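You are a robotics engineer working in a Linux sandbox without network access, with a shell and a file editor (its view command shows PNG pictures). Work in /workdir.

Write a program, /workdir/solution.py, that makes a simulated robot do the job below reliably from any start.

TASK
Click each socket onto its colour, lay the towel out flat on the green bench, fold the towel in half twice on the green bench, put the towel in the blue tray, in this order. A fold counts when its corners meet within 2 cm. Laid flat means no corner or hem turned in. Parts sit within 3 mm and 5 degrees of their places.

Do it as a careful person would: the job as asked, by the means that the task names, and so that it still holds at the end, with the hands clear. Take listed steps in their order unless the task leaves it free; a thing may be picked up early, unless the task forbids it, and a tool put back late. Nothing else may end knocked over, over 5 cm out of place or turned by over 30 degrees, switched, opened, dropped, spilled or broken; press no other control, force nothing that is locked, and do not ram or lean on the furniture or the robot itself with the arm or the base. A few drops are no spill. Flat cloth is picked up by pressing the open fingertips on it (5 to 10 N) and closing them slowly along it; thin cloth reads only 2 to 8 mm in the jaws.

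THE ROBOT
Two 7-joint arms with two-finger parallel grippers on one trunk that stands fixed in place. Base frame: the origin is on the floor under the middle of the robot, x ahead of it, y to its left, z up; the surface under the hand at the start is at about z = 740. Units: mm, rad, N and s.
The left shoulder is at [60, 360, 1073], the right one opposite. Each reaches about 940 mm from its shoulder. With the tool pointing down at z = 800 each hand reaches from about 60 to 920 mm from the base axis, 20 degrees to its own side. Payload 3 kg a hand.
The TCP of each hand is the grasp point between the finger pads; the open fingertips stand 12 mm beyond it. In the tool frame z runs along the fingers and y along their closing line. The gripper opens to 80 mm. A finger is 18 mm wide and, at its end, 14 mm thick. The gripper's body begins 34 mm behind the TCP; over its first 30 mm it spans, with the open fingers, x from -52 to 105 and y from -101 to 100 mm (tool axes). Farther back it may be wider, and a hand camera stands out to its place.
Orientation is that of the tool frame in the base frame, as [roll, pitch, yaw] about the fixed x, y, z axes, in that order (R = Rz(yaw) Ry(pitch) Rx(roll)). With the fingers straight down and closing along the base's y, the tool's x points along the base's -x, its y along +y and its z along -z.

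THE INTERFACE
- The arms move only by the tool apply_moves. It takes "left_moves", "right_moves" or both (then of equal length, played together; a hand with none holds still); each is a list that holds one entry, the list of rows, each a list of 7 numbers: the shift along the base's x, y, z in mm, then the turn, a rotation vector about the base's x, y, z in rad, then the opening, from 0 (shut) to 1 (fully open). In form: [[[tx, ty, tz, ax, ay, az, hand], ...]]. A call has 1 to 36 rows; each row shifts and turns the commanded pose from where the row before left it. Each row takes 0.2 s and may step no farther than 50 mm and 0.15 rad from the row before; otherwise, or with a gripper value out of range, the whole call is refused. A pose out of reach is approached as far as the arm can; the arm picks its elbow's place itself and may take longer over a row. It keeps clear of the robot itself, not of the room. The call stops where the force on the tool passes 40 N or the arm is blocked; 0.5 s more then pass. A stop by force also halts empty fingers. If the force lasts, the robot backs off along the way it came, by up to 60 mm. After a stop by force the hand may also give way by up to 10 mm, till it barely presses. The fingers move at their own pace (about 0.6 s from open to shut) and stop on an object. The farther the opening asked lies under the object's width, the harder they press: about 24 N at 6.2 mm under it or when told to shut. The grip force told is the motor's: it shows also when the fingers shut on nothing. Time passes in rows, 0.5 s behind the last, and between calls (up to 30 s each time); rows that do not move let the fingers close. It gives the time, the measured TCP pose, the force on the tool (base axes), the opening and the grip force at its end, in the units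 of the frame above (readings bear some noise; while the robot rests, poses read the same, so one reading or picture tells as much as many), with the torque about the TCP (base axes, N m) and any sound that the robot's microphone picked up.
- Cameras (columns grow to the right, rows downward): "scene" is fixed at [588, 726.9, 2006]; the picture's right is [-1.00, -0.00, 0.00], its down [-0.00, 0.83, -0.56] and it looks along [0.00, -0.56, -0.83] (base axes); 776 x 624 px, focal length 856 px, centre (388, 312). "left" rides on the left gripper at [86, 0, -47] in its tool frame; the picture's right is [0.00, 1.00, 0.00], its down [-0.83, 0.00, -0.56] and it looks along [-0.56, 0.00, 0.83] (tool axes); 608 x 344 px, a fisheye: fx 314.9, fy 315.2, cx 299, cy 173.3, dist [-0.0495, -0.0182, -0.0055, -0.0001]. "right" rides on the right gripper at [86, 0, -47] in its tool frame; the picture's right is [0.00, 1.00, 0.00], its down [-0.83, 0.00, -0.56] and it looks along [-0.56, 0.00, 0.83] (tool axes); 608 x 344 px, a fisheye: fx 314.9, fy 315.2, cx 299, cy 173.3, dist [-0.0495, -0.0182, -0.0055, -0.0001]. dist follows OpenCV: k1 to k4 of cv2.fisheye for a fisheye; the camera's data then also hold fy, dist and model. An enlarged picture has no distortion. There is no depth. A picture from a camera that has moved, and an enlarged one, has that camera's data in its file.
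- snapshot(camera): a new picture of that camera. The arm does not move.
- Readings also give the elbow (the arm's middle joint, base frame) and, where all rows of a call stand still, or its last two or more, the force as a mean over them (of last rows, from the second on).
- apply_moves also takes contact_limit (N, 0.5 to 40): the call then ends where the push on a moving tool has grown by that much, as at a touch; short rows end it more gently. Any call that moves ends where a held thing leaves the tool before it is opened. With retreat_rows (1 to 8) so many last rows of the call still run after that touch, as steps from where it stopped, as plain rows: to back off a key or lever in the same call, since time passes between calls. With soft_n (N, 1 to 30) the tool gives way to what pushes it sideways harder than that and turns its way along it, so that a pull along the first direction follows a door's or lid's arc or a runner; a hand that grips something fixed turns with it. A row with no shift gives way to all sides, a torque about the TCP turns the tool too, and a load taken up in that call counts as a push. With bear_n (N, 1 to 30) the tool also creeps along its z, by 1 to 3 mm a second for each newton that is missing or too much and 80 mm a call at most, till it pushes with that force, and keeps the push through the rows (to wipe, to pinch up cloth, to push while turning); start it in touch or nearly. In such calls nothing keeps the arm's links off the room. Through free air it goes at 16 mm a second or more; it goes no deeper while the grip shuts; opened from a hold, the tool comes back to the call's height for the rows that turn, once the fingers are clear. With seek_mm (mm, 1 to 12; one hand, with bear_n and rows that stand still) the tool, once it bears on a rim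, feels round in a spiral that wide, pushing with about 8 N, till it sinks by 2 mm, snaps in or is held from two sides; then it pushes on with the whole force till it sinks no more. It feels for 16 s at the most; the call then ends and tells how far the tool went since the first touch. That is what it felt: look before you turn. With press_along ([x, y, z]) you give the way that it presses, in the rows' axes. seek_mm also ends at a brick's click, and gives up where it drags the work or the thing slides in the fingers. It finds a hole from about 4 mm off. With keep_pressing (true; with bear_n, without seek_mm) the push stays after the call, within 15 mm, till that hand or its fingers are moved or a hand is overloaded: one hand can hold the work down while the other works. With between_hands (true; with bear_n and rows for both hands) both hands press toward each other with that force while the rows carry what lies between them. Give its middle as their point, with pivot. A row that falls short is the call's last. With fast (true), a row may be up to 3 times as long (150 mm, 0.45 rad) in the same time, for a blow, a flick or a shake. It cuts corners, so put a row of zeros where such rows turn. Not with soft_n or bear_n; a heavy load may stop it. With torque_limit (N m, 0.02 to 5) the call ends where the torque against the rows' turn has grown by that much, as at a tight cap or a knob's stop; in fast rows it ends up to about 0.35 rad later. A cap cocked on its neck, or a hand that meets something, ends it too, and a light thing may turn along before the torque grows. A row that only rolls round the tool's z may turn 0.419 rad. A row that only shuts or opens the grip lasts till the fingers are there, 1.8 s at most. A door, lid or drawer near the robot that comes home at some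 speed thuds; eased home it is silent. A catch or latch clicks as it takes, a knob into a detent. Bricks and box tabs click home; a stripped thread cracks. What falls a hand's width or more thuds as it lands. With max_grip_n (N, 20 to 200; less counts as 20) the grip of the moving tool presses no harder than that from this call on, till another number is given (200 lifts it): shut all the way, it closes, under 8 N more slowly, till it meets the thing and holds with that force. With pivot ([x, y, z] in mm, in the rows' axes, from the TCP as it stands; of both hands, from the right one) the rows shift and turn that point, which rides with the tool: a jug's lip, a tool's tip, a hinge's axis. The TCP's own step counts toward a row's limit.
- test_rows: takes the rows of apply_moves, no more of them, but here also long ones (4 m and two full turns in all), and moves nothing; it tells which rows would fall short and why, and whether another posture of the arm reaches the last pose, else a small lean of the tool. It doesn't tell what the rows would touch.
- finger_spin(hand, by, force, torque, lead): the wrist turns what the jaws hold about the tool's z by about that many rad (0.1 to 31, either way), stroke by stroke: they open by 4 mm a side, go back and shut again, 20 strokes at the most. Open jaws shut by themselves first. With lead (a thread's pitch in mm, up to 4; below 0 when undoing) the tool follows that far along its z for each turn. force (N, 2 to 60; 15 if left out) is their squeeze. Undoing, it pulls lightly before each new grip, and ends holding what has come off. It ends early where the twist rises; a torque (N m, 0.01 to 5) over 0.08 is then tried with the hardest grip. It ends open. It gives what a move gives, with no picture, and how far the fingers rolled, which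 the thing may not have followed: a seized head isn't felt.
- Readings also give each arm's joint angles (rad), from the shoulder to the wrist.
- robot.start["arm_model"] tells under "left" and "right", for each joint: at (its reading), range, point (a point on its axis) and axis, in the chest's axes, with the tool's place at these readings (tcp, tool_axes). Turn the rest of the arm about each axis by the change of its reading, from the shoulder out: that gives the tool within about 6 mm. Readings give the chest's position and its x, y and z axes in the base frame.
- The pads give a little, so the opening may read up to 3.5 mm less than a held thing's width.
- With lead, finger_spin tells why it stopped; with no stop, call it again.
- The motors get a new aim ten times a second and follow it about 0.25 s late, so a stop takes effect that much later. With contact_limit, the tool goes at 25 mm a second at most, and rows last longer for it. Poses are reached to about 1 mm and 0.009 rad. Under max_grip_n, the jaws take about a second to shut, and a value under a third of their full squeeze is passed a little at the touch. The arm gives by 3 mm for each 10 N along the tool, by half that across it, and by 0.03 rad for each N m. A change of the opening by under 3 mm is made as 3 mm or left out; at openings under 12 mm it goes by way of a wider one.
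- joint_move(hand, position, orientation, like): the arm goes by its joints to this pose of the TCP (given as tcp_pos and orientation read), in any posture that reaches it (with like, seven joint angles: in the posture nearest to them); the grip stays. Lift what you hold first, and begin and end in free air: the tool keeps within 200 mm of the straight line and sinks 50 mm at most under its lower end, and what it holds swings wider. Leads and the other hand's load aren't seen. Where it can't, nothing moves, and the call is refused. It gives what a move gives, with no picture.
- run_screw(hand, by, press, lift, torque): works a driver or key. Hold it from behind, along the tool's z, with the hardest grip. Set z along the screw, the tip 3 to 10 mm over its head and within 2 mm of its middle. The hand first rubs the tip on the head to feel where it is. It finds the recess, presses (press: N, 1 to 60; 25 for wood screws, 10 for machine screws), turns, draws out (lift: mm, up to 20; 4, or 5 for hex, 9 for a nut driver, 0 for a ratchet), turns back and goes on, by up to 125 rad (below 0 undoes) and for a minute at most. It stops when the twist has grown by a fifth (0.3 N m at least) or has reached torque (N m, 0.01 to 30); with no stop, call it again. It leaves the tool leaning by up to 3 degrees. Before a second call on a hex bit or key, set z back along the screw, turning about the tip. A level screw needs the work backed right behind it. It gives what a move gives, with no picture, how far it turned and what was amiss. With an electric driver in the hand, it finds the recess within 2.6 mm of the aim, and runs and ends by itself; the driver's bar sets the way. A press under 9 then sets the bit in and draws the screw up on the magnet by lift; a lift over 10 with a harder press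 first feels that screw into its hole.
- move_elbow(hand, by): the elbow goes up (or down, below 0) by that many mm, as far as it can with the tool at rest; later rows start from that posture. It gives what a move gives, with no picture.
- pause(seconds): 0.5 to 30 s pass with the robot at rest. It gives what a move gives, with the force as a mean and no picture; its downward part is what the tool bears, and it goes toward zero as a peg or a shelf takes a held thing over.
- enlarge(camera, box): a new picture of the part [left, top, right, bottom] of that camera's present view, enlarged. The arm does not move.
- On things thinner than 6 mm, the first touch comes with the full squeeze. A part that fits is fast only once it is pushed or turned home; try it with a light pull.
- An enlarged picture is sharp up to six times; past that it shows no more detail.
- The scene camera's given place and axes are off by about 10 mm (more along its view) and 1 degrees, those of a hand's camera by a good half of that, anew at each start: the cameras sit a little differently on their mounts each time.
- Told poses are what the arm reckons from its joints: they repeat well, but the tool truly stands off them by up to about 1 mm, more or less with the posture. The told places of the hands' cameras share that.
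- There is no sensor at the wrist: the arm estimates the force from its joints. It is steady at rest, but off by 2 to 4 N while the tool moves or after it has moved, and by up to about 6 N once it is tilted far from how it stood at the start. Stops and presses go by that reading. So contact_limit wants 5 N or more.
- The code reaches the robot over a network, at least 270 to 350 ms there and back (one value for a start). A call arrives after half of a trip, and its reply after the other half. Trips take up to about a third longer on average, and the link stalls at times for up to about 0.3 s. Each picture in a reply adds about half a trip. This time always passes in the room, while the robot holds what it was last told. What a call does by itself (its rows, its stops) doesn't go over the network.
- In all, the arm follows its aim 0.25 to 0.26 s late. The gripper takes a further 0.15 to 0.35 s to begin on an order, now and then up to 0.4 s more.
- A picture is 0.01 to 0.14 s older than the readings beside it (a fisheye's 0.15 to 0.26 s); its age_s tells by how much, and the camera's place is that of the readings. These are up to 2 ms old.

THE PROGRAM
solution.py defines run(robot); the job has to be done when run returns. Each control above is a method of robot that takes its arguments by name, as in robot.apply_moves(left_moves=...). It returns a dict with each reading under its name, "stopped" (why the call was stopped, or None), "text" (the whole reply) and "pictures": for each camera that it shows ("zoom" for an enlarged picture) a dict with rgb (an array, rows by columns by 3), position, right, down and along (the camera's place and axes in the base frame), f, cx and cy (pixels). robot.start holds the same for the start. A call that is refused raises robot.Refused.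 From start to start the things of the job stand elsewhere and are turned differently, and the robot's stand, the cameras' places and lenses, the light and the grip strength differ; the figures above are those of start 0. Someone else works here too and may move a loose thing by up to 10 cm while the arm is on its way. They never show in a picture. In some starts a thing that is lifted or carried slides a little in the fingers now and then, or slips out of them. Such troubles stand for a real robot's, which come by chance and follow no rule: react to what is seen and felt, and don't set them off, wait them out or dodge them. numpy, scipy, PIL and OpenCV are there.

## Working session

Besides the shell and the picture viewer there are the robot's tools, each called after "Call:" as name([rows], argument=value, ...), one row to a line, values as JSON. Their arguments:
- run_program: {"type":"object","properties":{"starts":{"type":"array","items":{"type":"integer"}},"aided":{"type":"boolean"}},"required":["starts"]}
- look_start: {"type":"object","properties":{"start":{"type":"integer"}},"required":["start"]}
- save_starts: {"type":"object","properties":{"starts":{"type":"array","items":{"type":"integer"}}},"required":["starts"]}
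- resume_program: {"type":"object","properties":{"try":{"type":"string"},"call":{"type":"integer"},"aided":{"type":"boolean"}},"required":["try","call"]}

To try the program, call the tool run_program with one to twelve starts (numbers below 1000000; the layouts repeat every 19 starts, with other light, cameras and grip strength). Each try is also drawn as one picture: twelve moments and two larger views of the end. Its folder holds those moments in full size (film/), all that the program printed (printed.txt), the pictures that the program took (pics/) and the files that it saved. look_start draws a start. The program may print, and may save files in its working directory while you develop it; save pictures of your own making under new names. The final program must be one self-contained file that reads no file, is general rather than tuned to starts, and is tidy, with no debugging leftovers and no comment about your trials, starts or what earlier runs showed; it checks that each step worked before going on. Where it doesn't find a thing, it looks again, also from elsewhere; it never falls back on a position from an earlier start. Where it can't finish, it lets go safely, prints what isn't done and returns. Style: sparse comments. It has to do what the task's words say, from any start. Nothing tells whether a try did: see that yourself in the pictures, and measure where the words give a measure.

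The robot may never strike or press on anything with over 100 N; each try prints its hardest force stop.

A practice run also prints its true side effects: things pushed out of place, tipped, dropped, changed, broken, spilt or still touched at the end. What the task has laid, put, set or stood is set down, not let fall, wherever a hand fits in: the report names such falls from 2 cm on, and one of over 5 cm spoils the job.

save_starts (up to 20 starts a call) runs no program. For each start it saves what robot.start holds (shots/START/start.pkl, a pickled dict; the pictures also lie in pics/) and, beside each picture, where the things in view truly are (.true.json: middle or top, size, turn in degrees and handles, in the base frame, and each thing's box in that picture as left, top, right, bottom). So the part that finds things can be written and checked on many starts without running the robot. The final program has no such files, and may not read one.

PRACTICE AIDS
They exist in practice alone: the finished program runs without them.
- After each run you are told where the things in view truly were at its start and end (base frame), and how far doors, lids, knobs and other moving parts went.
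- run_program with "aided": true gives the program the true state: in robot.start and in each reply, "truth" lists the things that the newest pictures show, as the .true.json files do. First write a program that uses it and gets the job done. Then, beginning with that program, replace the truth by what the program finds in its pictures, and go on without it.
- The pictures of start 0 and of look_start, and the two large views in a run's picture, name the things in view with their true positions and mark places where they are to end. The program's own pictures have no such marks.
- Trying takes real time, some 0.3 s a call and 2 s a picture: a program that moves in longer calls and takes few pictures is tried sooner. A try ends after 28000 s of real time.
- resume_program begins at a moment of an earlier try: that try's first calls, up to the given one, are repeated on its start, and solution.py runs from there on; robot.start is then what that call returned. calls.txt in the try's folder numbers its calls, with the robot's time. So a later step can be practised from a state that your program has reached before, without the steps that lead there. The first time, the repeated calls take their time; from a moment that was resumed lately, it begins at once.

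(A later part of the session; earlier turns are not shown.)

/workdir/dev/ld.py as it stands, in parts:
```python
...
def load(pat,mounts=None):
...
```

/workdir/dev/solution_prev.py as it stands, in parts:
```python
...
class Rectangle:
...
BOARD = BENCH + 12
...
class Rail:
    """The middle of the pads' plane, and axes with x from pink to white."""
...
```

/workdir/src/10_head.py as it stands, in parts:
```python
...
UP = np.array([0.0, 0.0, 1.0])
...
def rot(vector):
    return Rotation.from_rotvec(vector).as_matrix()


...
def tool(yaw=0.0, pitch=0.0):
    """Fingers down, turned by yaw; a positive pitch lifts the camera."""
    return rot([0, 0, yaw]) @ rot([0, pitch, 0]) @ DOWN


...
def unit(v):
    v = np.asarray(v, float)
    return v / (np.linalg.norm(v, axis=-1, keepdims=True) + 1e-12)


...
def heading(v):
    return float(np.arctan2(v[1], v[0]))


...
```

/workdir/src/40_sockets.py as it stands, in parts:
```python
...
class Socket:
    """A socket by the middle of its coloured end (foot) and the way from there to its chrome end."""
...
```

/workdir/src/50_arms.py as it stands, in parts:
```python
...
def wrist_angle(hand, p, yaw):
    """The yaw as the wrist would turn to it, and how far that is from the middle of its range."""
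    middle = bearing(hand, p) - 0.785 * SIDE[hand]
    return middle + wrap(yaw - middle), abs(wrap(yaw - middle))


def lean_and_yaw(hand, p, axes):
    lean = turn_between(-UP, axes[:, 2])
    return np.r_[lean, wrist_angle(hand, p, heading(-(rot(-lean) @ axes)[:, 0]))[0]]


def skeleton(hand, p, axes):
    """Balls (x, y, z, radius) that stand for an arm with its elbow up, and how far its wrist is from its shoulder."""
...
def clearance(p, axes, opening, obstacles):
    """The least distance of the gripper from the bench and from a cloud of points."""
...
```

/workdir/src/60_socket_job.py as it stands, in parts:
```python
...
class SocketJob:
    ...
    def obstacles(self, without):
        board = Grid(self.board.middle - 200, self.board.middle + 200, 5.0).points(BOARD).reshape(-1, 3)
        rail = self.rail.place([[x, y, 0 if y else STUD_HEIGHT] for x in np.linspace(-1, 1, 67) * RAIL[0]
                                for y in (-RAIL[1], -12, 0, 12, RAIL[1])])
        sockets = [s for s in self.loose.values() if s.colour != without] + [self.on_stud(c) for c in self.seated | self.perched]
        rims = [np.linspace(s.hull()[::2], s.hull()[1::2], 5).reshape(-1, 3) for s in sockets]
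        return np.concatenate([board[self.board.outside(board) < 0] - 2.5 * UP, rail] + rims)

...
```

View /workdir/dev/v.png

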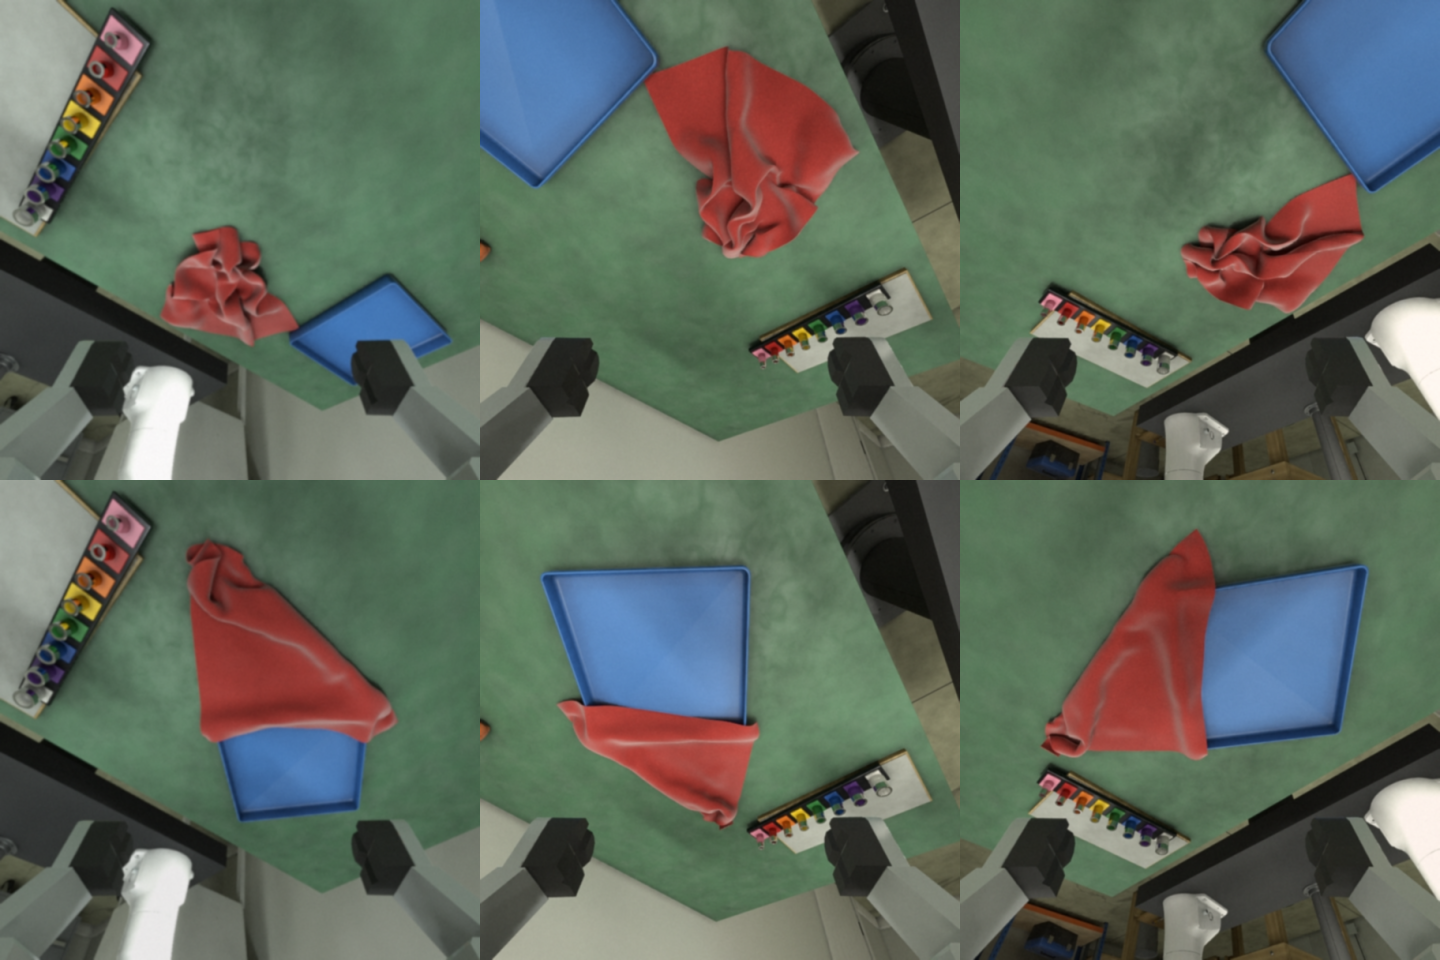

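```bash
cd /workdir; grep -n -A7 '^## orange' runs/100_start522/log.txt | cut -c1-170 | head -60; grep '^board\|^rail' runs/100_start522/log.txt | cut -c1-150; cat src/50_arms.py | sed -n 1,210p
```

```text
168:## orange [399.2,320.2,762.0] [0.0,-0.0,0.0,1.51] left True
169-  #115 t=190 13  (l [399.1,320.4,806.3] (0 -1 1) 46.90 0)  
170-  #116 v039_confirm left
171-close [-0.25,0.25,0.0] [0.0,0.0,1.0] 0.45 0.30
172-  #117 t=192 1  (l [399.3,320.4,790.6] (-1 -2 0) 31.00 0)  
173-  #118 t=195 6 {'contact_limit': 9} (l [399.3,320.3,763.7] (-1 -2 -1) 27.00 0) stopped in row 6 (left hand): the force on the tool changed by as much as was asked; th
174-TROUBLE the fingers met something
175-  #119 t=196 1  (l [399.1,320.4,763.7] (-2 -1 0) 36.90 0)  
--
268:## orange [399.3,320.2,762.0] [0.0,-0.0,0.0,1.51] left True
269-  #175 t=286 13  (l [400.0,321.0,807.7] (-1 -2 0) 47.90 0)  
270-  #176 v058_confirm left
271-close [-0.5,0.0,0.0] [0.0,0.0,1.0] 0.46 0.29
272-  #177 t=288 1  (l [398.1,319.6,789.3] (-2 -1 0) 30.90 0)  
273-  #178 t=290 6 {'contact_limit': 9} (l [398.9,320.0,764.2] (-2 -2 2) 26.80 0) stopped in row 6 (left hand): the force on the tool changed by as much as was asked; the
274-TROUBLE the fingers met something
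275-  #179 t=292 1  (l [399.8,320.7,764.2] (-2 -2 2) 36.90 0)  
--
350:## orange [399.3,320.2,762.0] [0.0,-0.0,0.0,1.51] left True
351-  #230 t=376 13  (l [399.4,319.8,807.5] (0 -1 -2) 47.90 0)  
352-  #231 v072_confirm left
353-close [-0.5,0.0,0.0] [0.0,0.0,1.0] 0.45 0.30
354-  #232 t=378 1  (l [399.0,320.6,789.4] (-1 -1 -1) 31.80 0)  
355-  #233 t=381 6 {'contact_limit': 9} (l [398.8,319.4,764.3] (-2 0 1) 27.80 0) stopped in row 6 (left hand): the force on the tool changed by as much as was asked; the 
356-TROUBLE the fingers met something
357-  #234 t=382 1  (l [398.8,319.4,764.3] (-2 -1 0) 37.80 0)  
--
384:## orange [399.3,320.3,762.0] [0.0,-0.0,0.0,1.51] left True
385-  #249 t=412 25  (l [399.0,321.4,807.6] (-2 -2 0) 46.90 0)  
386-  #250 v079_confirm left
387-close [-0.5,0.0,0.0] [0.0,0.0,1.0] 0.48 0.32
388-  #251 t=414 1  (l [398.6,320.6,789.7] (-1 -2 0) 31.00 0)  
389-  #252 t=416 6 {'contact_limit': 9} (l [398.9,319.6,764.1] (-1 -2 0) 27.00 0) stopped in row 6 (left hand): the force on the tool changed by as much as was asked; the
390-TROUBLE the fingers met something
391-  #253 t=418 1  (l [398.9,319.6,764.2] (-1 -2 -1) 37.00 0)  
--
416:## orange [399.3,320.3,762.0] [0.0,-0.0,0.0,1.51] left True
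417-  #267 t=443 25  (l [399.0,319.1,807.7] (0 -3 1) 46.90 0)  
418-  #268 v086_confirm left
419-close [-1.0,0.0,0.0] [0.0,0.0,1.0] 0.46 0.31
420-  #269 t=445 1  (l [398.6,320.5,789.5] (-1 -2 0) 31.00 0)  
421-  #270 t=447 6 {'contact_limit': 9} (l [398.1,320.6,761.8] (-1 0 1) 27.00 0)  
422-  #271 t=449 3  (l [398.1,320.6,762.0] (0 -1 2) 17.20 33)  
423-  #272 t=451 4  (l [398.2,320.2,847.8] (-1 -2 -1) 17.20 33)  
board [506.0,219.0] 0.00 0.67
rail [514.0,162.5,765.9] [0.1,0.2,57.3] 3175 [4.7,4.4,-2.8,-0.2,-0.5,-0.0] [2.89,-1.12,2.35,0.43,-0.38,0.09] 0.46
board [510.6,219.6] 0.00 0.67
board [514.5,219.6] 0.00 0.66
board [514.5,219.6] 0.00 0.65
board [511.8,219.5] 0.00 0.65
board [511.7,219.8] 0.00 0.65
board [511.7,219.7] 0.00 0.65
# ---------------------------------------------------------------- the arms

def bearing(hand, p):
    return heading([p[0] - 60, p[1] - 360 * SIDE[hand]])


def wrist_angle(hand, p, yaw):
    """The yaw as the wrist would turn to it, and how far that is from the middle of its range."""
    middle = bearing(hand, p) - 0.785 * SIDE[hand]
    return middle + wrap(yaw - middle), abs(wrap(yaw - middle))


def lean_and_yaw(hand, p, axes):
    lean = turn_between(-UP, axes[:, 2])
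    return np.r_[lean, wrist_angle(hand, p, heading(-(rot(-lean) @ axes)[:, 0]))[0]]


def skeleton(hand, p, axes):
    """Balls (x, y, z, radius) that stand for an arm with its elbow up, and how far its wrist is from its shoulder."""
    shoulder = np.array([60.0, 360 * SIDE[hand], 1073])
    flange = p - 207 * axes[:, 2]
    wrist = flange + 88 * unit(np.cross(axes[:, 2], np.cross(shoulder - flange, axes[:, 2])))
    span = norm(wrist - shoulder)
    along = np.clip((span ** 2 + 327 ** 2 - 393 ** 2) / (2 * span), -327, 327)
    frame = frame_along(wrist - shoulder, UP)
    elbow = shoulder + frame @ [np.sqrt(327 ** 2 - along ** 2), 0, along]
    limbs = ((p + axes @ [0, -75, -65], p + axes @ [0, 75, -65], 32), (p, p + axes @ [85, 0, -80], 30),
             (p - 130 * axes[:, 2], p - 230 * axes[:, 2], 55), (flange, wrist, 62), (wrist, elbow, 72), (elbow, shoulder, 70))
    return np.concatenate([np.c_[np.linspace(a, b, 8), [radius] * 8] for a, b, radius in limbs]), span


def in_reach(hand, p, axes, margin=0.0):
    return 228 + margin < skeleton(hand, p, axes)[1] < 703 - margin


def eased(hand, p, axes):
    """The pose, leaned as little as will do, so that the wrist is neither too far from the shoulder nor too near."""
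    hinge = at(across(way(bearing(hand, p))), 0)
    for lean in sorted(np.arange(-0.7, 0.71, 0.05), key=abs):
        if 245 < skeleton(hand, p, rot(lean * hinge) @ axes)[1] < 690:
            return p, rot(lean * hinge) @ axes
    return p, axes


def arms_apart(poses):
    """The least distance between the arms at these poses."""
    a, b = (skeleton(hand, *poses[hand][:2])[0] for hand in HANDS)
    return (np.linalg.norm(a[:, None, :3] - b[:, :3], axis=2) - a[:, 3:] - b[:, 3]).min()


def clearance(p, axes, opening, obstacles):
    """The least distance of the gripper from the bench and from a cloud of points."""
    gap = opening / 2
    boxes = np.array([[[-9, gap, -20], [9, gap + 15, 12.5]], [[-13, gap, -34], [13, gap + 30, -17]],
                      [[-24, 0, -150], [24, 102, -34]], [[-52, 0, -150], [-24, 50, -49]],
                      [[24, 0, -150], [96, 30, -50]], [[24, 0, -150], [106, 30, -62]]])
    local = (obstacles - p) @ axes
    local[:, 1] = np.abs(local[:, 1])
    outside = np.maximum(np.maximum(boxes[:, :1] - local, local - boxes[:, 1:]), 0)
    corners = np.concatenate([box_corners(low * [1, 0, 1] - high * [0, 1, 0], high) for low, high in boxes])
    return min(np.linalg.norm(outside, axis=2).min(initial=99), (p + corners @ axes.T)[:, 2].min() - BENCH + 3)


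class Arms:
    """Both arms and the cameras. A goal is (position, axes, opening in mm); None or nothing keeps what is."""

    def __init__(self, robot):
        self.robot, self.now = robot, robot.start
        self.opening = {hand: min(80.0, self.width(hand)) for hand in HANDS}
        self.mounts = {camera: np.zeros(6) for camera in ("scene",) + HANDS}
        self.eyes = {}
        for hand in HANDS:
            p, axes = self.pose(hand)
            eye, eye_axes = camera_pose(robot.start["pictures"][hand])
            self.eyes[hand] = (axes.T @ (eye - p), axes.T @ eye_axes)

    @property
    def clock(self):
        return self.now["clock"]

    def pose(self, hand):
        return self.tcp(hand), Rotation.from_euler("xyz", self.now[hand + "_orientation"]).as_matrix()

    def tcp(self, hand):
        return np.array(self.now[hand + "_tcp_pos"], float)

    def width(self, hand):
        return self.now[hand + "_gripper_width"]

    def plan(self, goals, step):
        goals = {hand: g if isinstance(g, list) else [g] for hand, g in goals.items()}
        state = {hand: (*self.pose(hand), self.opening[hand]) for hand in goals}
        rows = {hand: [] for hand in goals}
        for legs in zip(*goals.values()):
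            spans, steps = {}, 1
            for hand, leg in zip(goals, legs):
                old = state[hand]
                new = state[hand] = tuple(o if n is None else n for o, n in zip(old, (*leg, None, None, None)))
                a, b = lean_and_yaw(hand, *old[:2]), lean_and_yaw(hand, *new[:2])
                spans[hand] = (new[0] - old[0], a, b)
                steps = max(steps, norm(new[0] - old[0]) / step, (norm(b[:3] - a[:3]) + abs(b[3] - a[3])) / 0.14)
            steps = int(np.ceil(steps))
            for hand, (shift, a, b) in spans.items():
                turns = [rot(q[:3]) @ tool(q[3]) for q in np.linspace(a, b, steps + 1)]
                rows[hand] += [[*shift / steps, *rotvec(s @ r.T), state[hand][2] / 80] for r, s in zip(turns, turns[1:])]
        return rows

    def play(self, rows, **options):
        """Plays the rows; gives the reason if they were stopped."""
        for first in range(0, len(next(iter(rows.values()))), 36):
            part = {hand: [[float(x) for x in row] for row in r[first:first + 36]] for hand, r in rows.items()}
            self.now = self.robot.apply_moves(**{hand + "_moves": [r] for hand, r in part.items()}, **options)
            self.opening.update({hand: 80 * r[-1][6] for hand, r in part.items()})
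            if self.now["stopped"]:
                return self.now["stopped"]
        return None

    def move(self, goals, step=45.0, **options):
        return self.play(self.plan(goals, step), **options)

    def go(self, hand, *goals, step=45.0):
        """A move of one hand that has to arrive."""
        self.travel({hand: list(goals)}, step)

    def travel(self, goals, step=45.0):
        ends = {hand: [goal[0] for goal in legs if goal[0] is not None][-1] for hand, legs in goals.items()}
        for _ in range(2):
            stopped = self.move(goals, step)
            miss = max(norm(self.tcp(hand) - end) for hand, end in ends.items())
            if stopped or miss < 3 or miss > 20:
                break
            goals = {hand: (end,) for hand, end in ends.items()}
        if stopped or miss > 6:
            raise Trouble(f"a hand did not get through: {stopped or 'out of reach'}")

    def grip(self, hands, openings, **options):
        return self.play({hand: [[0] * 6 + [o / 80] for o in openings] for hand in hands}, **options)

    def wait(self, seconds):
        self.now = self.robot.pause(seconds=seconds)

    def reaches(self, hand, *goals):
        """Whether the last goal is in reach by way of the others."""
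        steps = np.array(self.plan({hand: list(goals)}, 45.0)[hand])
        rows = []
        for part in np.array_split(steps, min(len(steps), 36)):
            turn = np.linalg.multi_dot([np.eye(3)] + [rot(row[3:6]) for row in part[::-1]])
            rows.append([float(x) for x in (*part[:, :3].sum(0), *rotvec(turn), 1)])
        try:
            return "would fall short" not in self.robot.test_rows(**{hand + "_moves": [rows]})["text"]
        except self.robot.Refused:
            return False

    def rise(self, hand, z):
        if self.tcp(hand)[2] < z:
            self.move({hand: (at(self.tcp(hand), z),)})

    def park(self, *hands):
        """Takes hands up and aside, out of each other's way."""
        self.move({hand: [(at(self.tcp(hand), max(self.tcp(hand)[2], BENCH + 150)),),
                          (at((400, 560 * SIDE[hand]), BENCH + 330), tool(), 80)] for hand in hands})

    def straighten(self, hand):
        """Brings an arm whose elbow has wandered back to the upright posture; the hand has to be in free air."""
        p, axes = self.pose(hand)
        joints, side, aim = self.now[hand + "_joint angles"], SIDE[hand], bearing(hand, p)
        elbow = skeleton(hand, p, axes)[0][39, :3]
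        if norm(elbow - self.now[hand + "_elbow"]) < 60 and abs(joints[2]) < 1.2:
            return
        lean = np.arctan2((elbow[:2] - [60, 360 * side]) @ way(aim), elbow[2] - 1073) - 0.255
        like = [-side * aim, lean, 0, joints[3], 0, np.pi - lean - joints[3], side * (lean_and_yaw(hand, p, axes)[3] - aim)]
        try:
            self.now = self.robot.joint_move(hand=hand, position=p.tolist(), orientation=self.now[hand + "_orientation"],
                                             like=[float(q) for q in like])
        except self.robot.Refused as refused:
            note("REFUSED", refused)
            self.now = self.robot.move_elbow(hand=hand, by=300)
        note("straightened", hand, np.array(joints), np.array(self.now[hand + "_joint angles"]), norm(elbow - self.now[hand + "_elbow"]))

    def viewpoint(self, hand, point, yaw, pitch, distance):
        """The pose from which the hand's camera looks straight at a point."""
        axes = tool(yaw, pitch)
        eye, eye_axes = self.eyes[hand]
        return point - axes @ (eye + distance * eye_axes[:, 2]), axes

    def look(self, camera, point, radius):
        """An enlarged picture of a ball round a point, with the fingers marked as hiding what is behind them."""
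        picture = self.robot.start["pictures"][camera]
        eye, eye_axes = camera_pose(picture)
        if camera in HANDS:
            p, axes = self.pose(camera)
            eye, eye_axes = p + axes @ self.eyes[camera][0], axes @ self.eyes[camera][1]
        q = (point - eye) @ eye_axes
        off = np.arctan2(norm(q[:2]), q[2])
        off = off * (1 + picture["dist"][0] * off ** 2) if camera in HANDS else np.tan(off)
        size = np.array(picture["rgb"].shape[1::-1])
        half = picture["f"] * np.arctan2(radius, norm(q))
        middle = np.clip([picture["cx"], picture["cy"]] + picture["f"] * off * unit(q[:2]), 10, size - 10)
        box = np.r_[np.maximum(middle - half, 0), np.minimum(middle + half, size)]
        reply = self.robot.enlarge(camera=camera, box=[int(b) for b in box])
        view = View(reply["pictures"]["zoom"], camera, self.mounts[camera])
        if camera in HANDS:
            gap, margin = self.width(camera) / 2, 0.5 if self.mounts[camera].any() else 6.0
            finger = np.r_[box_corners([-9 - margin, gap - margin, -20], [9 + margin, gap + 15 + margin, 12 + margin]),
                           box_corners([-14, gap + 10, -40], [14, gap + 36, -34])]
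            for side in (1, -1):
                view.hide(p + finger * [1, side, 1] @ axes.T)
        return view
```

```bash
cd /workdir; grep -n -A9 '^## orange' runs/100_start514/log.txt | cut -c1-170 | head -40; grep -n -A40 '^## pink' runs/100_start514/log.txt | cut -c1-170 | head -50
```

```text
448:## orange [287.3,254.6,757.0] [0.29,0.08,-0.0,-1.31] left False
449-  #294 t=498 15  (l [290.8,242.2,799.8] (-1 1 0) 47.00 0)  
450-  #295 v089_confirm left
451-close [-0.5,-1.5,0.0] [-0.29,0.96,0.0] 0.42 0.25
452-  #296 t=500 1  (l [289.7,245.8,783.9] (0 0 0) 31.00 0)  
453-  #297 t=503 7 {'contact_limit': 9} (l [286.8,251.7,757.0] (-2 0 0) 27.00 0)  
454-  #298 t=504 3  (l [286.7,251.6,757.0] (-1 0 0) 17.00 36)  
455-  #299 t=506 4  (l [286.4,252.8,847.3] (-2 1 -2) 17.00 37)  
456-  #300 test every row is in reach
457-  #301 t=510 13  (l [504.3,191.0,863.3] (-1 1 -2) 17.00 37)  
--
470:## orange [495.1,190.5,769.0] [-0.0,-0.6,0.0,-0.0] left True
471-  #312 t=530 15  (l [469.5,190.0,805.3] (-1 0 -2) 47.00 0)  
472-  #313 v092_confirm left
473-close [2.0,0.5,0.0] [-1.0,0.0,0.0] 0.54 0.37
474-  #314 t=532 1  (l [475.8,190.1,799.1] (-2 0 0) 31.00 0)   | left hand out of reach, approached as far as the arm can: row 1 (row 1: joint 6 at its end (1 is at the s
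475-  #315 t=534 1  (l [481.0,190.6,793.8] (-2 0 0) 31.00 0)  
476-  #316 t=535 6 {'contact_limit': 9} (l [480.9,190.7,793.8] (-2 0 0) 27.00 0)   | left hand out of reach, approached as far as the arm can: row 1 (row 1: joint 6 at it
477-  #317 t=537 3  (l [480.9,190.7,793.8] (-2 0 0) 0.00 28)  
478-TROUBLE the socket is not in the fingers
479-  #318 t=539 1  (l [480.9,190.7,793.8] (-2 0 0) 10.00 0)  
--
506:## orange [494.6,191.1,769.0] [-0.0,-0.6,0.0,0.0] left True
507-  #333 t=567 18  (l [470.0,190.9,806.7] (-2 0 0) 47.90 0)  
508-  #334 v099_confirm left
509-close [-2.5,0.0,0.0] [-1.0,0.0,0.0] 0.59 0.36
510-  #335 t=570 1  (l [475.9,191.4,789.9] (-1 0 0) 30.90 0)  
511-  #336 t=572 6 {'contact_limit': 9} (l [491.7,190.7,770.1] (0 0 0) 26.90 0)  
512-  #337 t=574 3  (l [491.7,190.6,770.0] (0 0 0) 16.90 37)  
513-  #338 t=575 4  (l [491.1,191.4,848.0] (-2 0 -2) 16.90 37)  
514-  #339 test every row is in reach
515-  #340 t=579 13  (l [508.0,194.2,863.0] (-2 2 -2) 16.90 37)  
--
528:## orange [497.9,194.0,774.0] [0.0,-0.0,0.0,-0.29] left True
529-  #351 t=599 9  (l [498.1,195.0,818.3] (0 1 -1) 47.60 0)  
530-  #352 v102_confirm left
531-close [0.5,0.0,0.0] [0.0,0.0,1.0] 0.56 0.33
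532-  #353 t=601 1  (l [498.4,193.8,802.2] (-2 1 -1) 31.60 0)  
533-  #354 t=603 6 {'contact_limit': 9} (l [498.2,193.5,774.3] (0 1 1) 27.60 0)  
534-  #355 t=605 3  (l [498.2,193.6,774.5] (0 0 1) 17.50 36)  
65:## pink [380.2,152.6,774.0] [0.0,-0.0,0.0,-0.29] left True
66-  #44 t=83 12  (l [379.8,152.9,819.1] (0 2 0) 46.00 0)  
67-  #45 v023_confirm left
68-close [0.5,-0.25,0.0] [0.0,0.0,1.0] 0.49 0.19
69-  #46 t=86 1  (l [380.9,152.9,802.2] (-1 2 0) 30.00 0)  
70-  #47 t=88 6 {'contact_limit': 9} (l [380.6,152.3,773.8] (-1 1 0) 26.00 0)  
71-  #48 t=90 3  (l [380.5,152.5,773.7] (-1 1 0) 15.60 38)  
72-  #49 t=91 4  (l [380.6,152.3,847.7] (-1 1 -1) 15.60 37)  
73-  #50 t=94 8  (l [651.0,63.9,814.2] (-1 1 0) 15.60 37)  
74-  #51 v024_in_hand left
75-in hand [-0.3,-0.0,21.7] [0.7,-0.0,21.7] [0.0,-0.0,-1.0] 0.36
76-  #52 v025_find_stud left
77-track [-0.45,-0.02,0.0] [-0.0,-0.0,57.3] 100 0.85
78-  #53 t=96 2  (l [650.4,65.2,802.4] (0 1 0) 15.60 37)  
79-  #54 t=99 8 {'contact_limit': 7} (l [650.8,61.9,788.7] (-1 -3 4) 15.50 37)  
80-touch at [-0.53,2.85,0.98]
81-  #55 t=101 4 {'bear_n': 27.0, 'press_along': [0.00015757549867495451, 3.358445340154541e-05, -0.9999999870210232]} (l [652.3,61.8,781.8] (-2 -1 20) 15.50 37)  snap
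82-pressed to [-2.0,2.9,-5.9] {} True
83-  #56 t=102 2  (l [652.2,61.9,781.9] (3 -4 8) 15.50 37)  
84-  #57 t=104 1  (l [652.1,62.1,782.2] (-1 0 0) 27.50 0)  
85-  #58 t=106 3  (l [650.0,64.8,821.8] (-2 1 -2) 27.50 0)  
86-  #59 t=107 1  (l [650.0,64.3,821.6] (-2 0 -2) 60.50 0)  
87-  #60 v026_check_seat left
88-track [-0.91,-2.71,-0.0] [-0.0,-0.0,57.3] 41 0.65
89-judge pink -2.50 0.18
90-TROUBLE the socket is not on its stud
91-  #61 t=109 1  (l [650.1,64.3,821.6] (-2 0 -1) 70.50 0)  
92-  #62 t=111 3  (l [650.0,64.1,857.0] (-1 1 -1) 70.50 0)  
93-  #63 t=112 1  (l [650.5,64.6,867.5] (-1 1 -1) 70.50 0)  
94-  #64 t=114 1  (l [650.2,64.1,867.7] (-1 1 -1) 80.00 0)  
95-  #65 t=117 10  (l [377.2,156.3,999.4] (1 1 0) 80.00 0)  
96-  #66 v027_views_of left
97-  #67 v028_views_of left
98-  #68 t=121 9  (l [408.5,225.6,1000.0] (-1 0 0) 80.00 0)  
99-  #69 v029_views_of left
100-  #70 v030_views_of left
101-  #71 t=124 8  (l [476.6,253.9,999.4] (-1 1 -1) 80.00 0)  
102-  #72 v031_views_of left
103-  #73 v032_views_of left
104-track [1.61,-0.22,0.37] [1.7,-13.1,55.8] 1549 0.74
105-board [460.5,152.6] 7.50 0.62
```

```bash
cd /workdir; grep '^board\|^rail\|^spotted' runs/100_start526/log.txt | cut -c1-150 | tail -12; grep '^rail' runs/100_start526/log.txt; sed -n 1,45p src/30_rail.py; cat > dev/q3.py <<'E'
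exec(open('/workdir/dev/ld.py').read())
v=load('100_start526/v106*')[0]
for t in v.truth: print({k:t[k] for k in t if k not in ('box','own_corners')})
E
python3 dev/q3.py | cut -c1-250
```

```text
board [564.8,323.5] 1.50 0.65
board [565.3,323.4] 1.50 0.64
board [565.2,323.4] 1.50 0.64
board [565.1,323.4] 1.50 0.64
board [565.3,323.2] 1.50 0.64
board [565.2,323.2] 1.50 0.64
board [565.1,323.4] 1.50 0.64
board [565.1,323.3] 1.50 0.65
board [565.3,323.3] 1.50 0.64
board [565.1,323.4] 1.50 0.64
board [565.2,323.4] 1.50 0.64
board [565.2,323.4] 1.50 0.64
rail [567.1,266.0,766.0] [-0.0,-0.5,57.3] 3205 [-1.4,-3.7,-5.6,0.5,-0.3,0.2] [-3.4,7.5,0.3,0.0,0.4,0.2] 0.74
# ---------------------------------------------------------------- the rail

BOARD = BENCH + 12
PAD_LEVEL = BOARD + 14
STUDS = np.array([-143.0, -107, -70, -32, 8, 50, 94, 141])
STUD_HEIGHT = 9.3
PAD = np.array([13.4, 20.0])
RAIL = np.array([165.0, 25.0])


class Rail:
    """The middle of the pads' plane, and axes with x from pink to white."""

    def __init__(self, p, axes):
        self.p, self.axes = p, axes
        self.up = axes[:, 2]

    def moved(self, change):
        return Rail(self.p + change[:3], rot(change[3:6]) @ self.axes)

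    def place(self, local):
        return self.p + np.asarray(local) @ self.axes.T

    def seat(self, colour):
        return self.place([STUDS[colour], 0, 0])

    def outline(self, margin=0.0):
        return self.place(np.c_[SQUARE * (RAIL + margin), np.zeros(4)])[:, :2]

    def hull(self):
        return self.place(box_corners([*-RAIL, -13], [*RAIL, 1]))


def spot_rail(views, grid, headings):
    """The level rail that best matches the row of colours, and how many pads match."""
    maps, seen = 0, 0
    for view in views:
        rgb, free = view.flatten(grid, PAD_LEVEL)
        pads = [likeness(rgb, c) * free for c in range(8)]
        pads[7] *= ramp(rgb.min(2), 120, 170)
        maps, seen = maps + np.array(pads), seen + free
    maps = [blur(m / np.maximum(seen, 1), 7 / grid.cell) for m in maps]
    best = (-1, None, 0)
    for angle in headings:
        score = sum(cv2.warpAffine(m, np.c_[np.eye(2), -s * way(angle)[::-1] / grid.cell], grid.shape[::-1])
{'name': 'socket rail', 'centre': [568.0, 266.0, 763.0], 'size': [50.0, 326.0, 23.0], 'yaw': -88.0, 'tilt': 0, 'foot_top_z': [752.0, 775.0]}
{'name': 'banded socket', 'centre': [501.0, 387.0, 760.0], 'size': [17.0, 17.0, 32.0], 'yaw': 33.0, 'tilt': 95, 'foot_top_z': [748.0, 772.0]}
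{'name': 'banded socket', 'centre': [461.0, 262.0, 782.0], 'size': [17.0, 17.0, 32.0], 'yaw': -107.0, 'tilt': 0, 'foot_top_z': [766.0, 798.0]}
{'name': 'banded socket', 'centre': [498.0, 263.0, 782.0], 'size': [18.0, 18.0, 32.0], 'yaw': -71.0, 'tilt': 0, 'foot_top_z': [766.0, 798.0]}
{'name': 'banded socket', 'centre': [536.0, 265.0, 782.0], 'size': [19.0, 19.0, 32.0], 'yaw': 155.0, 'tilt': 0, 'foot_top_z': [766.0, 798.0]}
{'name': 'banded socket', 'centre': [576.0, 266.0, 782.0], 'size': [22.0, 22.0, 32.0], 'yaw': 35.0, 'tilt': 0, 'foot_top_z': [766.0, 798.0]}
{'name': 'banded socket', 'centre': [618.0, 268.0, 782.0], 'size': [24.0, 24.0, 32.0], 'yaw': 102.0, 'tilt': 0, 'foot_top_z': [766.0, 798.0]}
{'name': 'banded socket', 'centre': [662.0, 269.0, 782.0], 'size': [26.0, 26.0, 32.0], 'yaw': -157.0, 'tilt': 0, 'foot_top_z': [766.0, 798.0]}
{'name': 'banded socket', 'centre': [709.0, 271.0, 782.0], 'size': [30.0, 30.0, 32.0], 'yaw': -82.0, 'tilt': 0, 'foot_top_z': [766.0, 798.0]}
{'name': 'towel', 'centre': [610.0, -14.0, 761.0], 'corners': [[499.0, 43.0, 745.0], [540.0, -132.0, 741.0], [710.0, -43.0, 758.0], [678.0, 80.0, 745.0]], 'top_z': 813.0, 'lies_open': 0.26}
{'name': 'green bench', 'top': [770.0, -10.0, 740.0], 'size': [1280.0, 810.0], 'yaw': -90.0}
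{'name': 'towel tray', 'top': [568.0, -329.0, 744.0], 'size': [254.0, 254.0], 'yaw': -104.0}
{'name': 'socket board', 'centre': [565.0, 324.0, 746.0], 'size': [180.0, 340.0, 12.0], 'yaw': -88.0, 'tilt': 0, 'foot_top_z': [740.0, 752.0]}
{'name': 'blue tray', 'centre': [568.0, -329.0, 755.0], 'size': [260.0, 260.0, 30.0], 'yaw': -104.0, 'tilt': 0, 'foot_top_z': [740.0, 770.0]}
```

```bash
cd /workdir; cat > dev/q3.py <<'E'
exec(open('/workdir/dev/ld.py').read())
J=SocketJob(None); J.hand=J.main_hand='left'
J.rail=Rail(np.array([567.1,266,766.]),rot([0,0,np.radians(2)])); J.board=Rectangle(np.array([565.2,323.4]),np.radians(1.5),np.array([170.,90]))
J.seated=set(range(1,8))
for foot,ax in (([489.9,398.5,759.9],[.73,-.69,0]),([489.5,396.9,759.9],[.77,-.63,0]),([494.9,393.9,759.9],[.71,-.71,0]),([494.1,393.6,759.9],[.75,-.66,0])):
    s=Socket(0,np.array(foot),unit(ax)); o=J.obstacles(0); tall=o[o[:,2]>BOARD]
    print(foot)
    for pitch,along,turn in ((-0.6, 20, np.pi), (0.87, 27, 0), (-0.45, 22, np.pi), (0.75, 28, 0)):
      for higher in (0,2):
        p=s.foot+along*s.axis+(17-s.radius+higher)*UP; axes=tool(heading(s.axis)+turn,pitch)
        print('  ',pitch,higher,round(clearance(p,axes,26,o),2),round(clearance(p,axes,26,tall),2),round(skeleton('left',p,axes)[1]),round(wrist_angle('left',p,lean_and_yaw('left',p,axes)[3])[1],2))
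E
python3 dev/q3.py
```

```text
[489.9, 398.5, 759.9]
   -0.6 0 0.0 0.0 464 3.11
   -0.6 2 0.0 0.0 463 3.11
   0.87 0 0.0 0.0 518 0.02
   0.87 2 0.0 0.0 517 0.02
   -0.45 0 0.0 0.0 439 3.12
   -0.45 2 0.0 0.0 439 3.12
   0.75 0 1.23 1.23 497 0.02
   0.75 2 2.59 2.59 497 0.02
[489.5, 396.9, 759.9]
   -0.6 0 0.0 0.0 469 3.1
   -0.6 2 0.0 0.0 469 3.1
   0.87 0 0.0 0.0 526 0.06
   0.87 2 0.0 0.0 525 0.06
   -0.45 0 4.43 6.27 444 3.09
   -0.45 2 6.4 6.73 443 3.09
   0.75 0 0.0 0.0 504 0.06
   0.75 2 0.0 0.0 504 0.06
[494.9, 393.9, 759.9]
   -0.6 0 0.0 0.0 467 3.1
   -0.6 2 0.0 0.0 466 3.1
   0.87 0 0.0 0.0 520 0.03
   0.87 2 0.0 0.0 520 0.03
   -0.45 0 0.0 0.0 442 3.1
   -0.45 2 0.0 0.0 442 3.1
   0.75 0 0.0 0.0 500 0.03
   0.75 2 0.0 0.0 499 0.03
[494.1, 393.6, 759.9]
   -0.6 0 0.0 0.0 471 3.12
   -0.6 2 0.0 0.0 471 3.12
   0.87 0 0.0 0.0 527 0.03
   0.87 2 0.0 0.0 526 0.03
   -0.45 0 1.98 1.98 446 3.12
   -0.45 2 1.98 1.98 446 3.12
   0.75 0 0.0 0.0 505 0.03
   0.75 2 0.0 0.0 505 0.03
```

```bash
cd /workdir; ls src_bak_ctx12 | head -3; sed -n '/# -- into the tray/,$p' src_bak_ctx12/80_towel_job.py
```

```text
10_head.py
20_view.py
30_rail.py
    # -- into the tray

    def scoop(self, station, out):
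        """Takes hold of the fold: the inner finger stays put and pins the layers while the outer one sweeps them up to it."""
        arms = self.arms
        self.touch(station, SCOOP)
        arms.grip(station, [SCOOP] * 3, bear_n=9)
        gaps = np.r_[[SCOOP] * 3, np.arange(SCOOP - 4, 8, -4), [0] * 4]
        creep = np.r_[0, 0, -np.diff(np.maximum(gaps, 6))[:-1]] / 2
        arms.play({"right": [[*-c * out, 0, 0, 0, 0, gap / 80] for c, gap in zip(creep, gaps)]}, bear_n=9)
        self.tighten(station)
        note("spine", arms.width("right"))
        if self.holding(HELD_PACKET):
            return True
        arms.grip(station, [12, 30])
        self.withdraw(station)
        return False

    def put_in_tray(self, packet):
        """Takes the second fold toward its closed end, where the layers cannot slide on each other."""
        arms, tray = self.arms, self.tray
        for beyond, aside in ((11, -46), (15, -39), (7, -53), (18, -46)):
            if not self.is_neat(packet):
                raise Trouble("the second fold is not neat")
            arms.park("left")
            tray.find(tray.place.middle)
            k = packet.facing(SECOND_LAY)
            out = packet.normals[k]
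            axes = rot(at(0.04 * across(out), 0)) @ tool(heading(out) + np.pi / 2)
            station = {"right": (at(packet.on_side(k) - (SCOOP / 2 - beyond) * out + aside * across(out), TOUCH), axes)}
            note("## tow")
            if self.reach_unmoved(packet, station, SCOOP) and self.scoop(station, out):
                self.tow(out, aside)
                return self.check_in_tray()
            packet = self.survey()
        raise Trouble("the folded towel could not be taken")

    def trail(self, floor):
        """How far the towel reaches back from the fingers that hold it."""
        p, axes = self.arms.pose("right")
        spot = at(p + 120 * axes[:, 1], floor + 4)
        grid = Grid(spot - 80, spot + 80, 1.0)
        rgb, free = self.arms.look("right", spot, 80).flatten(grid, spot[2])
        aside, back = np.moveaxis((grid.xy - p[:2]) @ axes[:2, :2], -1, 0)
        bare = (cloth_evidence(rgb) * free < -0.3) & (np.abs(aside) < 0.25 * back)
        return np.sort(np.where(bare, np.hypot(aside, back), 200), axis=None)[20]

    def tow(self, out, aside):
        """Tows the folded towel by its fold over the tray's rim, so that it stays flat, and strokes out the pleat."""
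        arms, place = self.arms, self.tray.place
        into = min(np.r_[place.axes.T, -place.axes.T], key=lambda axis: axis[1])
        p, trail = arms.tcp("right"), self.trail(BENCH)
        note("trail", trail, trails(self))
        tail, stations = p[:2] - 90 * out, []
        for q in [p + at(40 * out, 7)] + [at(place.middle + along * into + 0.9 * aside * across(into), TOUCH + height)
                                          for along, height in ((-250, 25), (-175, 66), (-80, 66), (5, 42), (35, 14))]:
            for r in np.linspace(p, q, int(norm(q - p) / 20) + 2)[1:]:
                tail = r[:2] + 90 * unit(tail - r[:2])
                stations.append({"right": (r, tool(heading(r[:2] - tail) + np.pi / 2))})
            p = q
        self.carry(*stations)
        lag = self.trail(BENCH + 4) - trail
        note("lag", lag, trails(self))
        arms.grip(["right"], [30])
        arms.move({"right": (arms.tcp("right") + at(33 * into, 0),)}, step=10)
        arms.rise("right", BENCH + 120)
        if lag > 25 + self.slack:
            raise Trouble("a layer of the towel stayed behind")

    def is_neat(self, packet):
        """Whether the corners meet: a layer that falls short makes another stick out, and a skewed one blunts a corner."""
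        return packet.share > 0.2 and packet.is_oblong(0, TOWEL / 2 - 2, TOWEL / 2 - 2, 15 + self.slack, 12 + self.slack)

    def check_in_tray(self):
        """What is left of the pleat makes the towel look shorter, but no layer may stick out."""
        place = self.tray.place
        packet = Towel([self.tray.overlook(place.middle, yaw, -0.2, 240) for yaw in (0.3, 2.4)], place.middle, z=CLOTH + 5, reach=180)
        note("IN TRAY", packet.share, truth(self, packet), *([packet.lengths, packet.gaps, packet.astray, place.outside(packet.outline).max()] if packet.share > 0.05 else []))
        if (packet.share < 0.17 or packet.lengths.min() < 125 or packet.lengths.max() > TOWEL / 2 + 26 + self.slack
                or place.outside(packet.outline).max() > 0):
            raise Trouble("the towel does not lie neatly in the tray")

    def return_tray(self):
        if self.tray.place:
            self.arms.park("left")
            self.tray.find(self.tray.place.middle)
            self.tray.slide(-self.tray.moved, -self.tray.turned)
```

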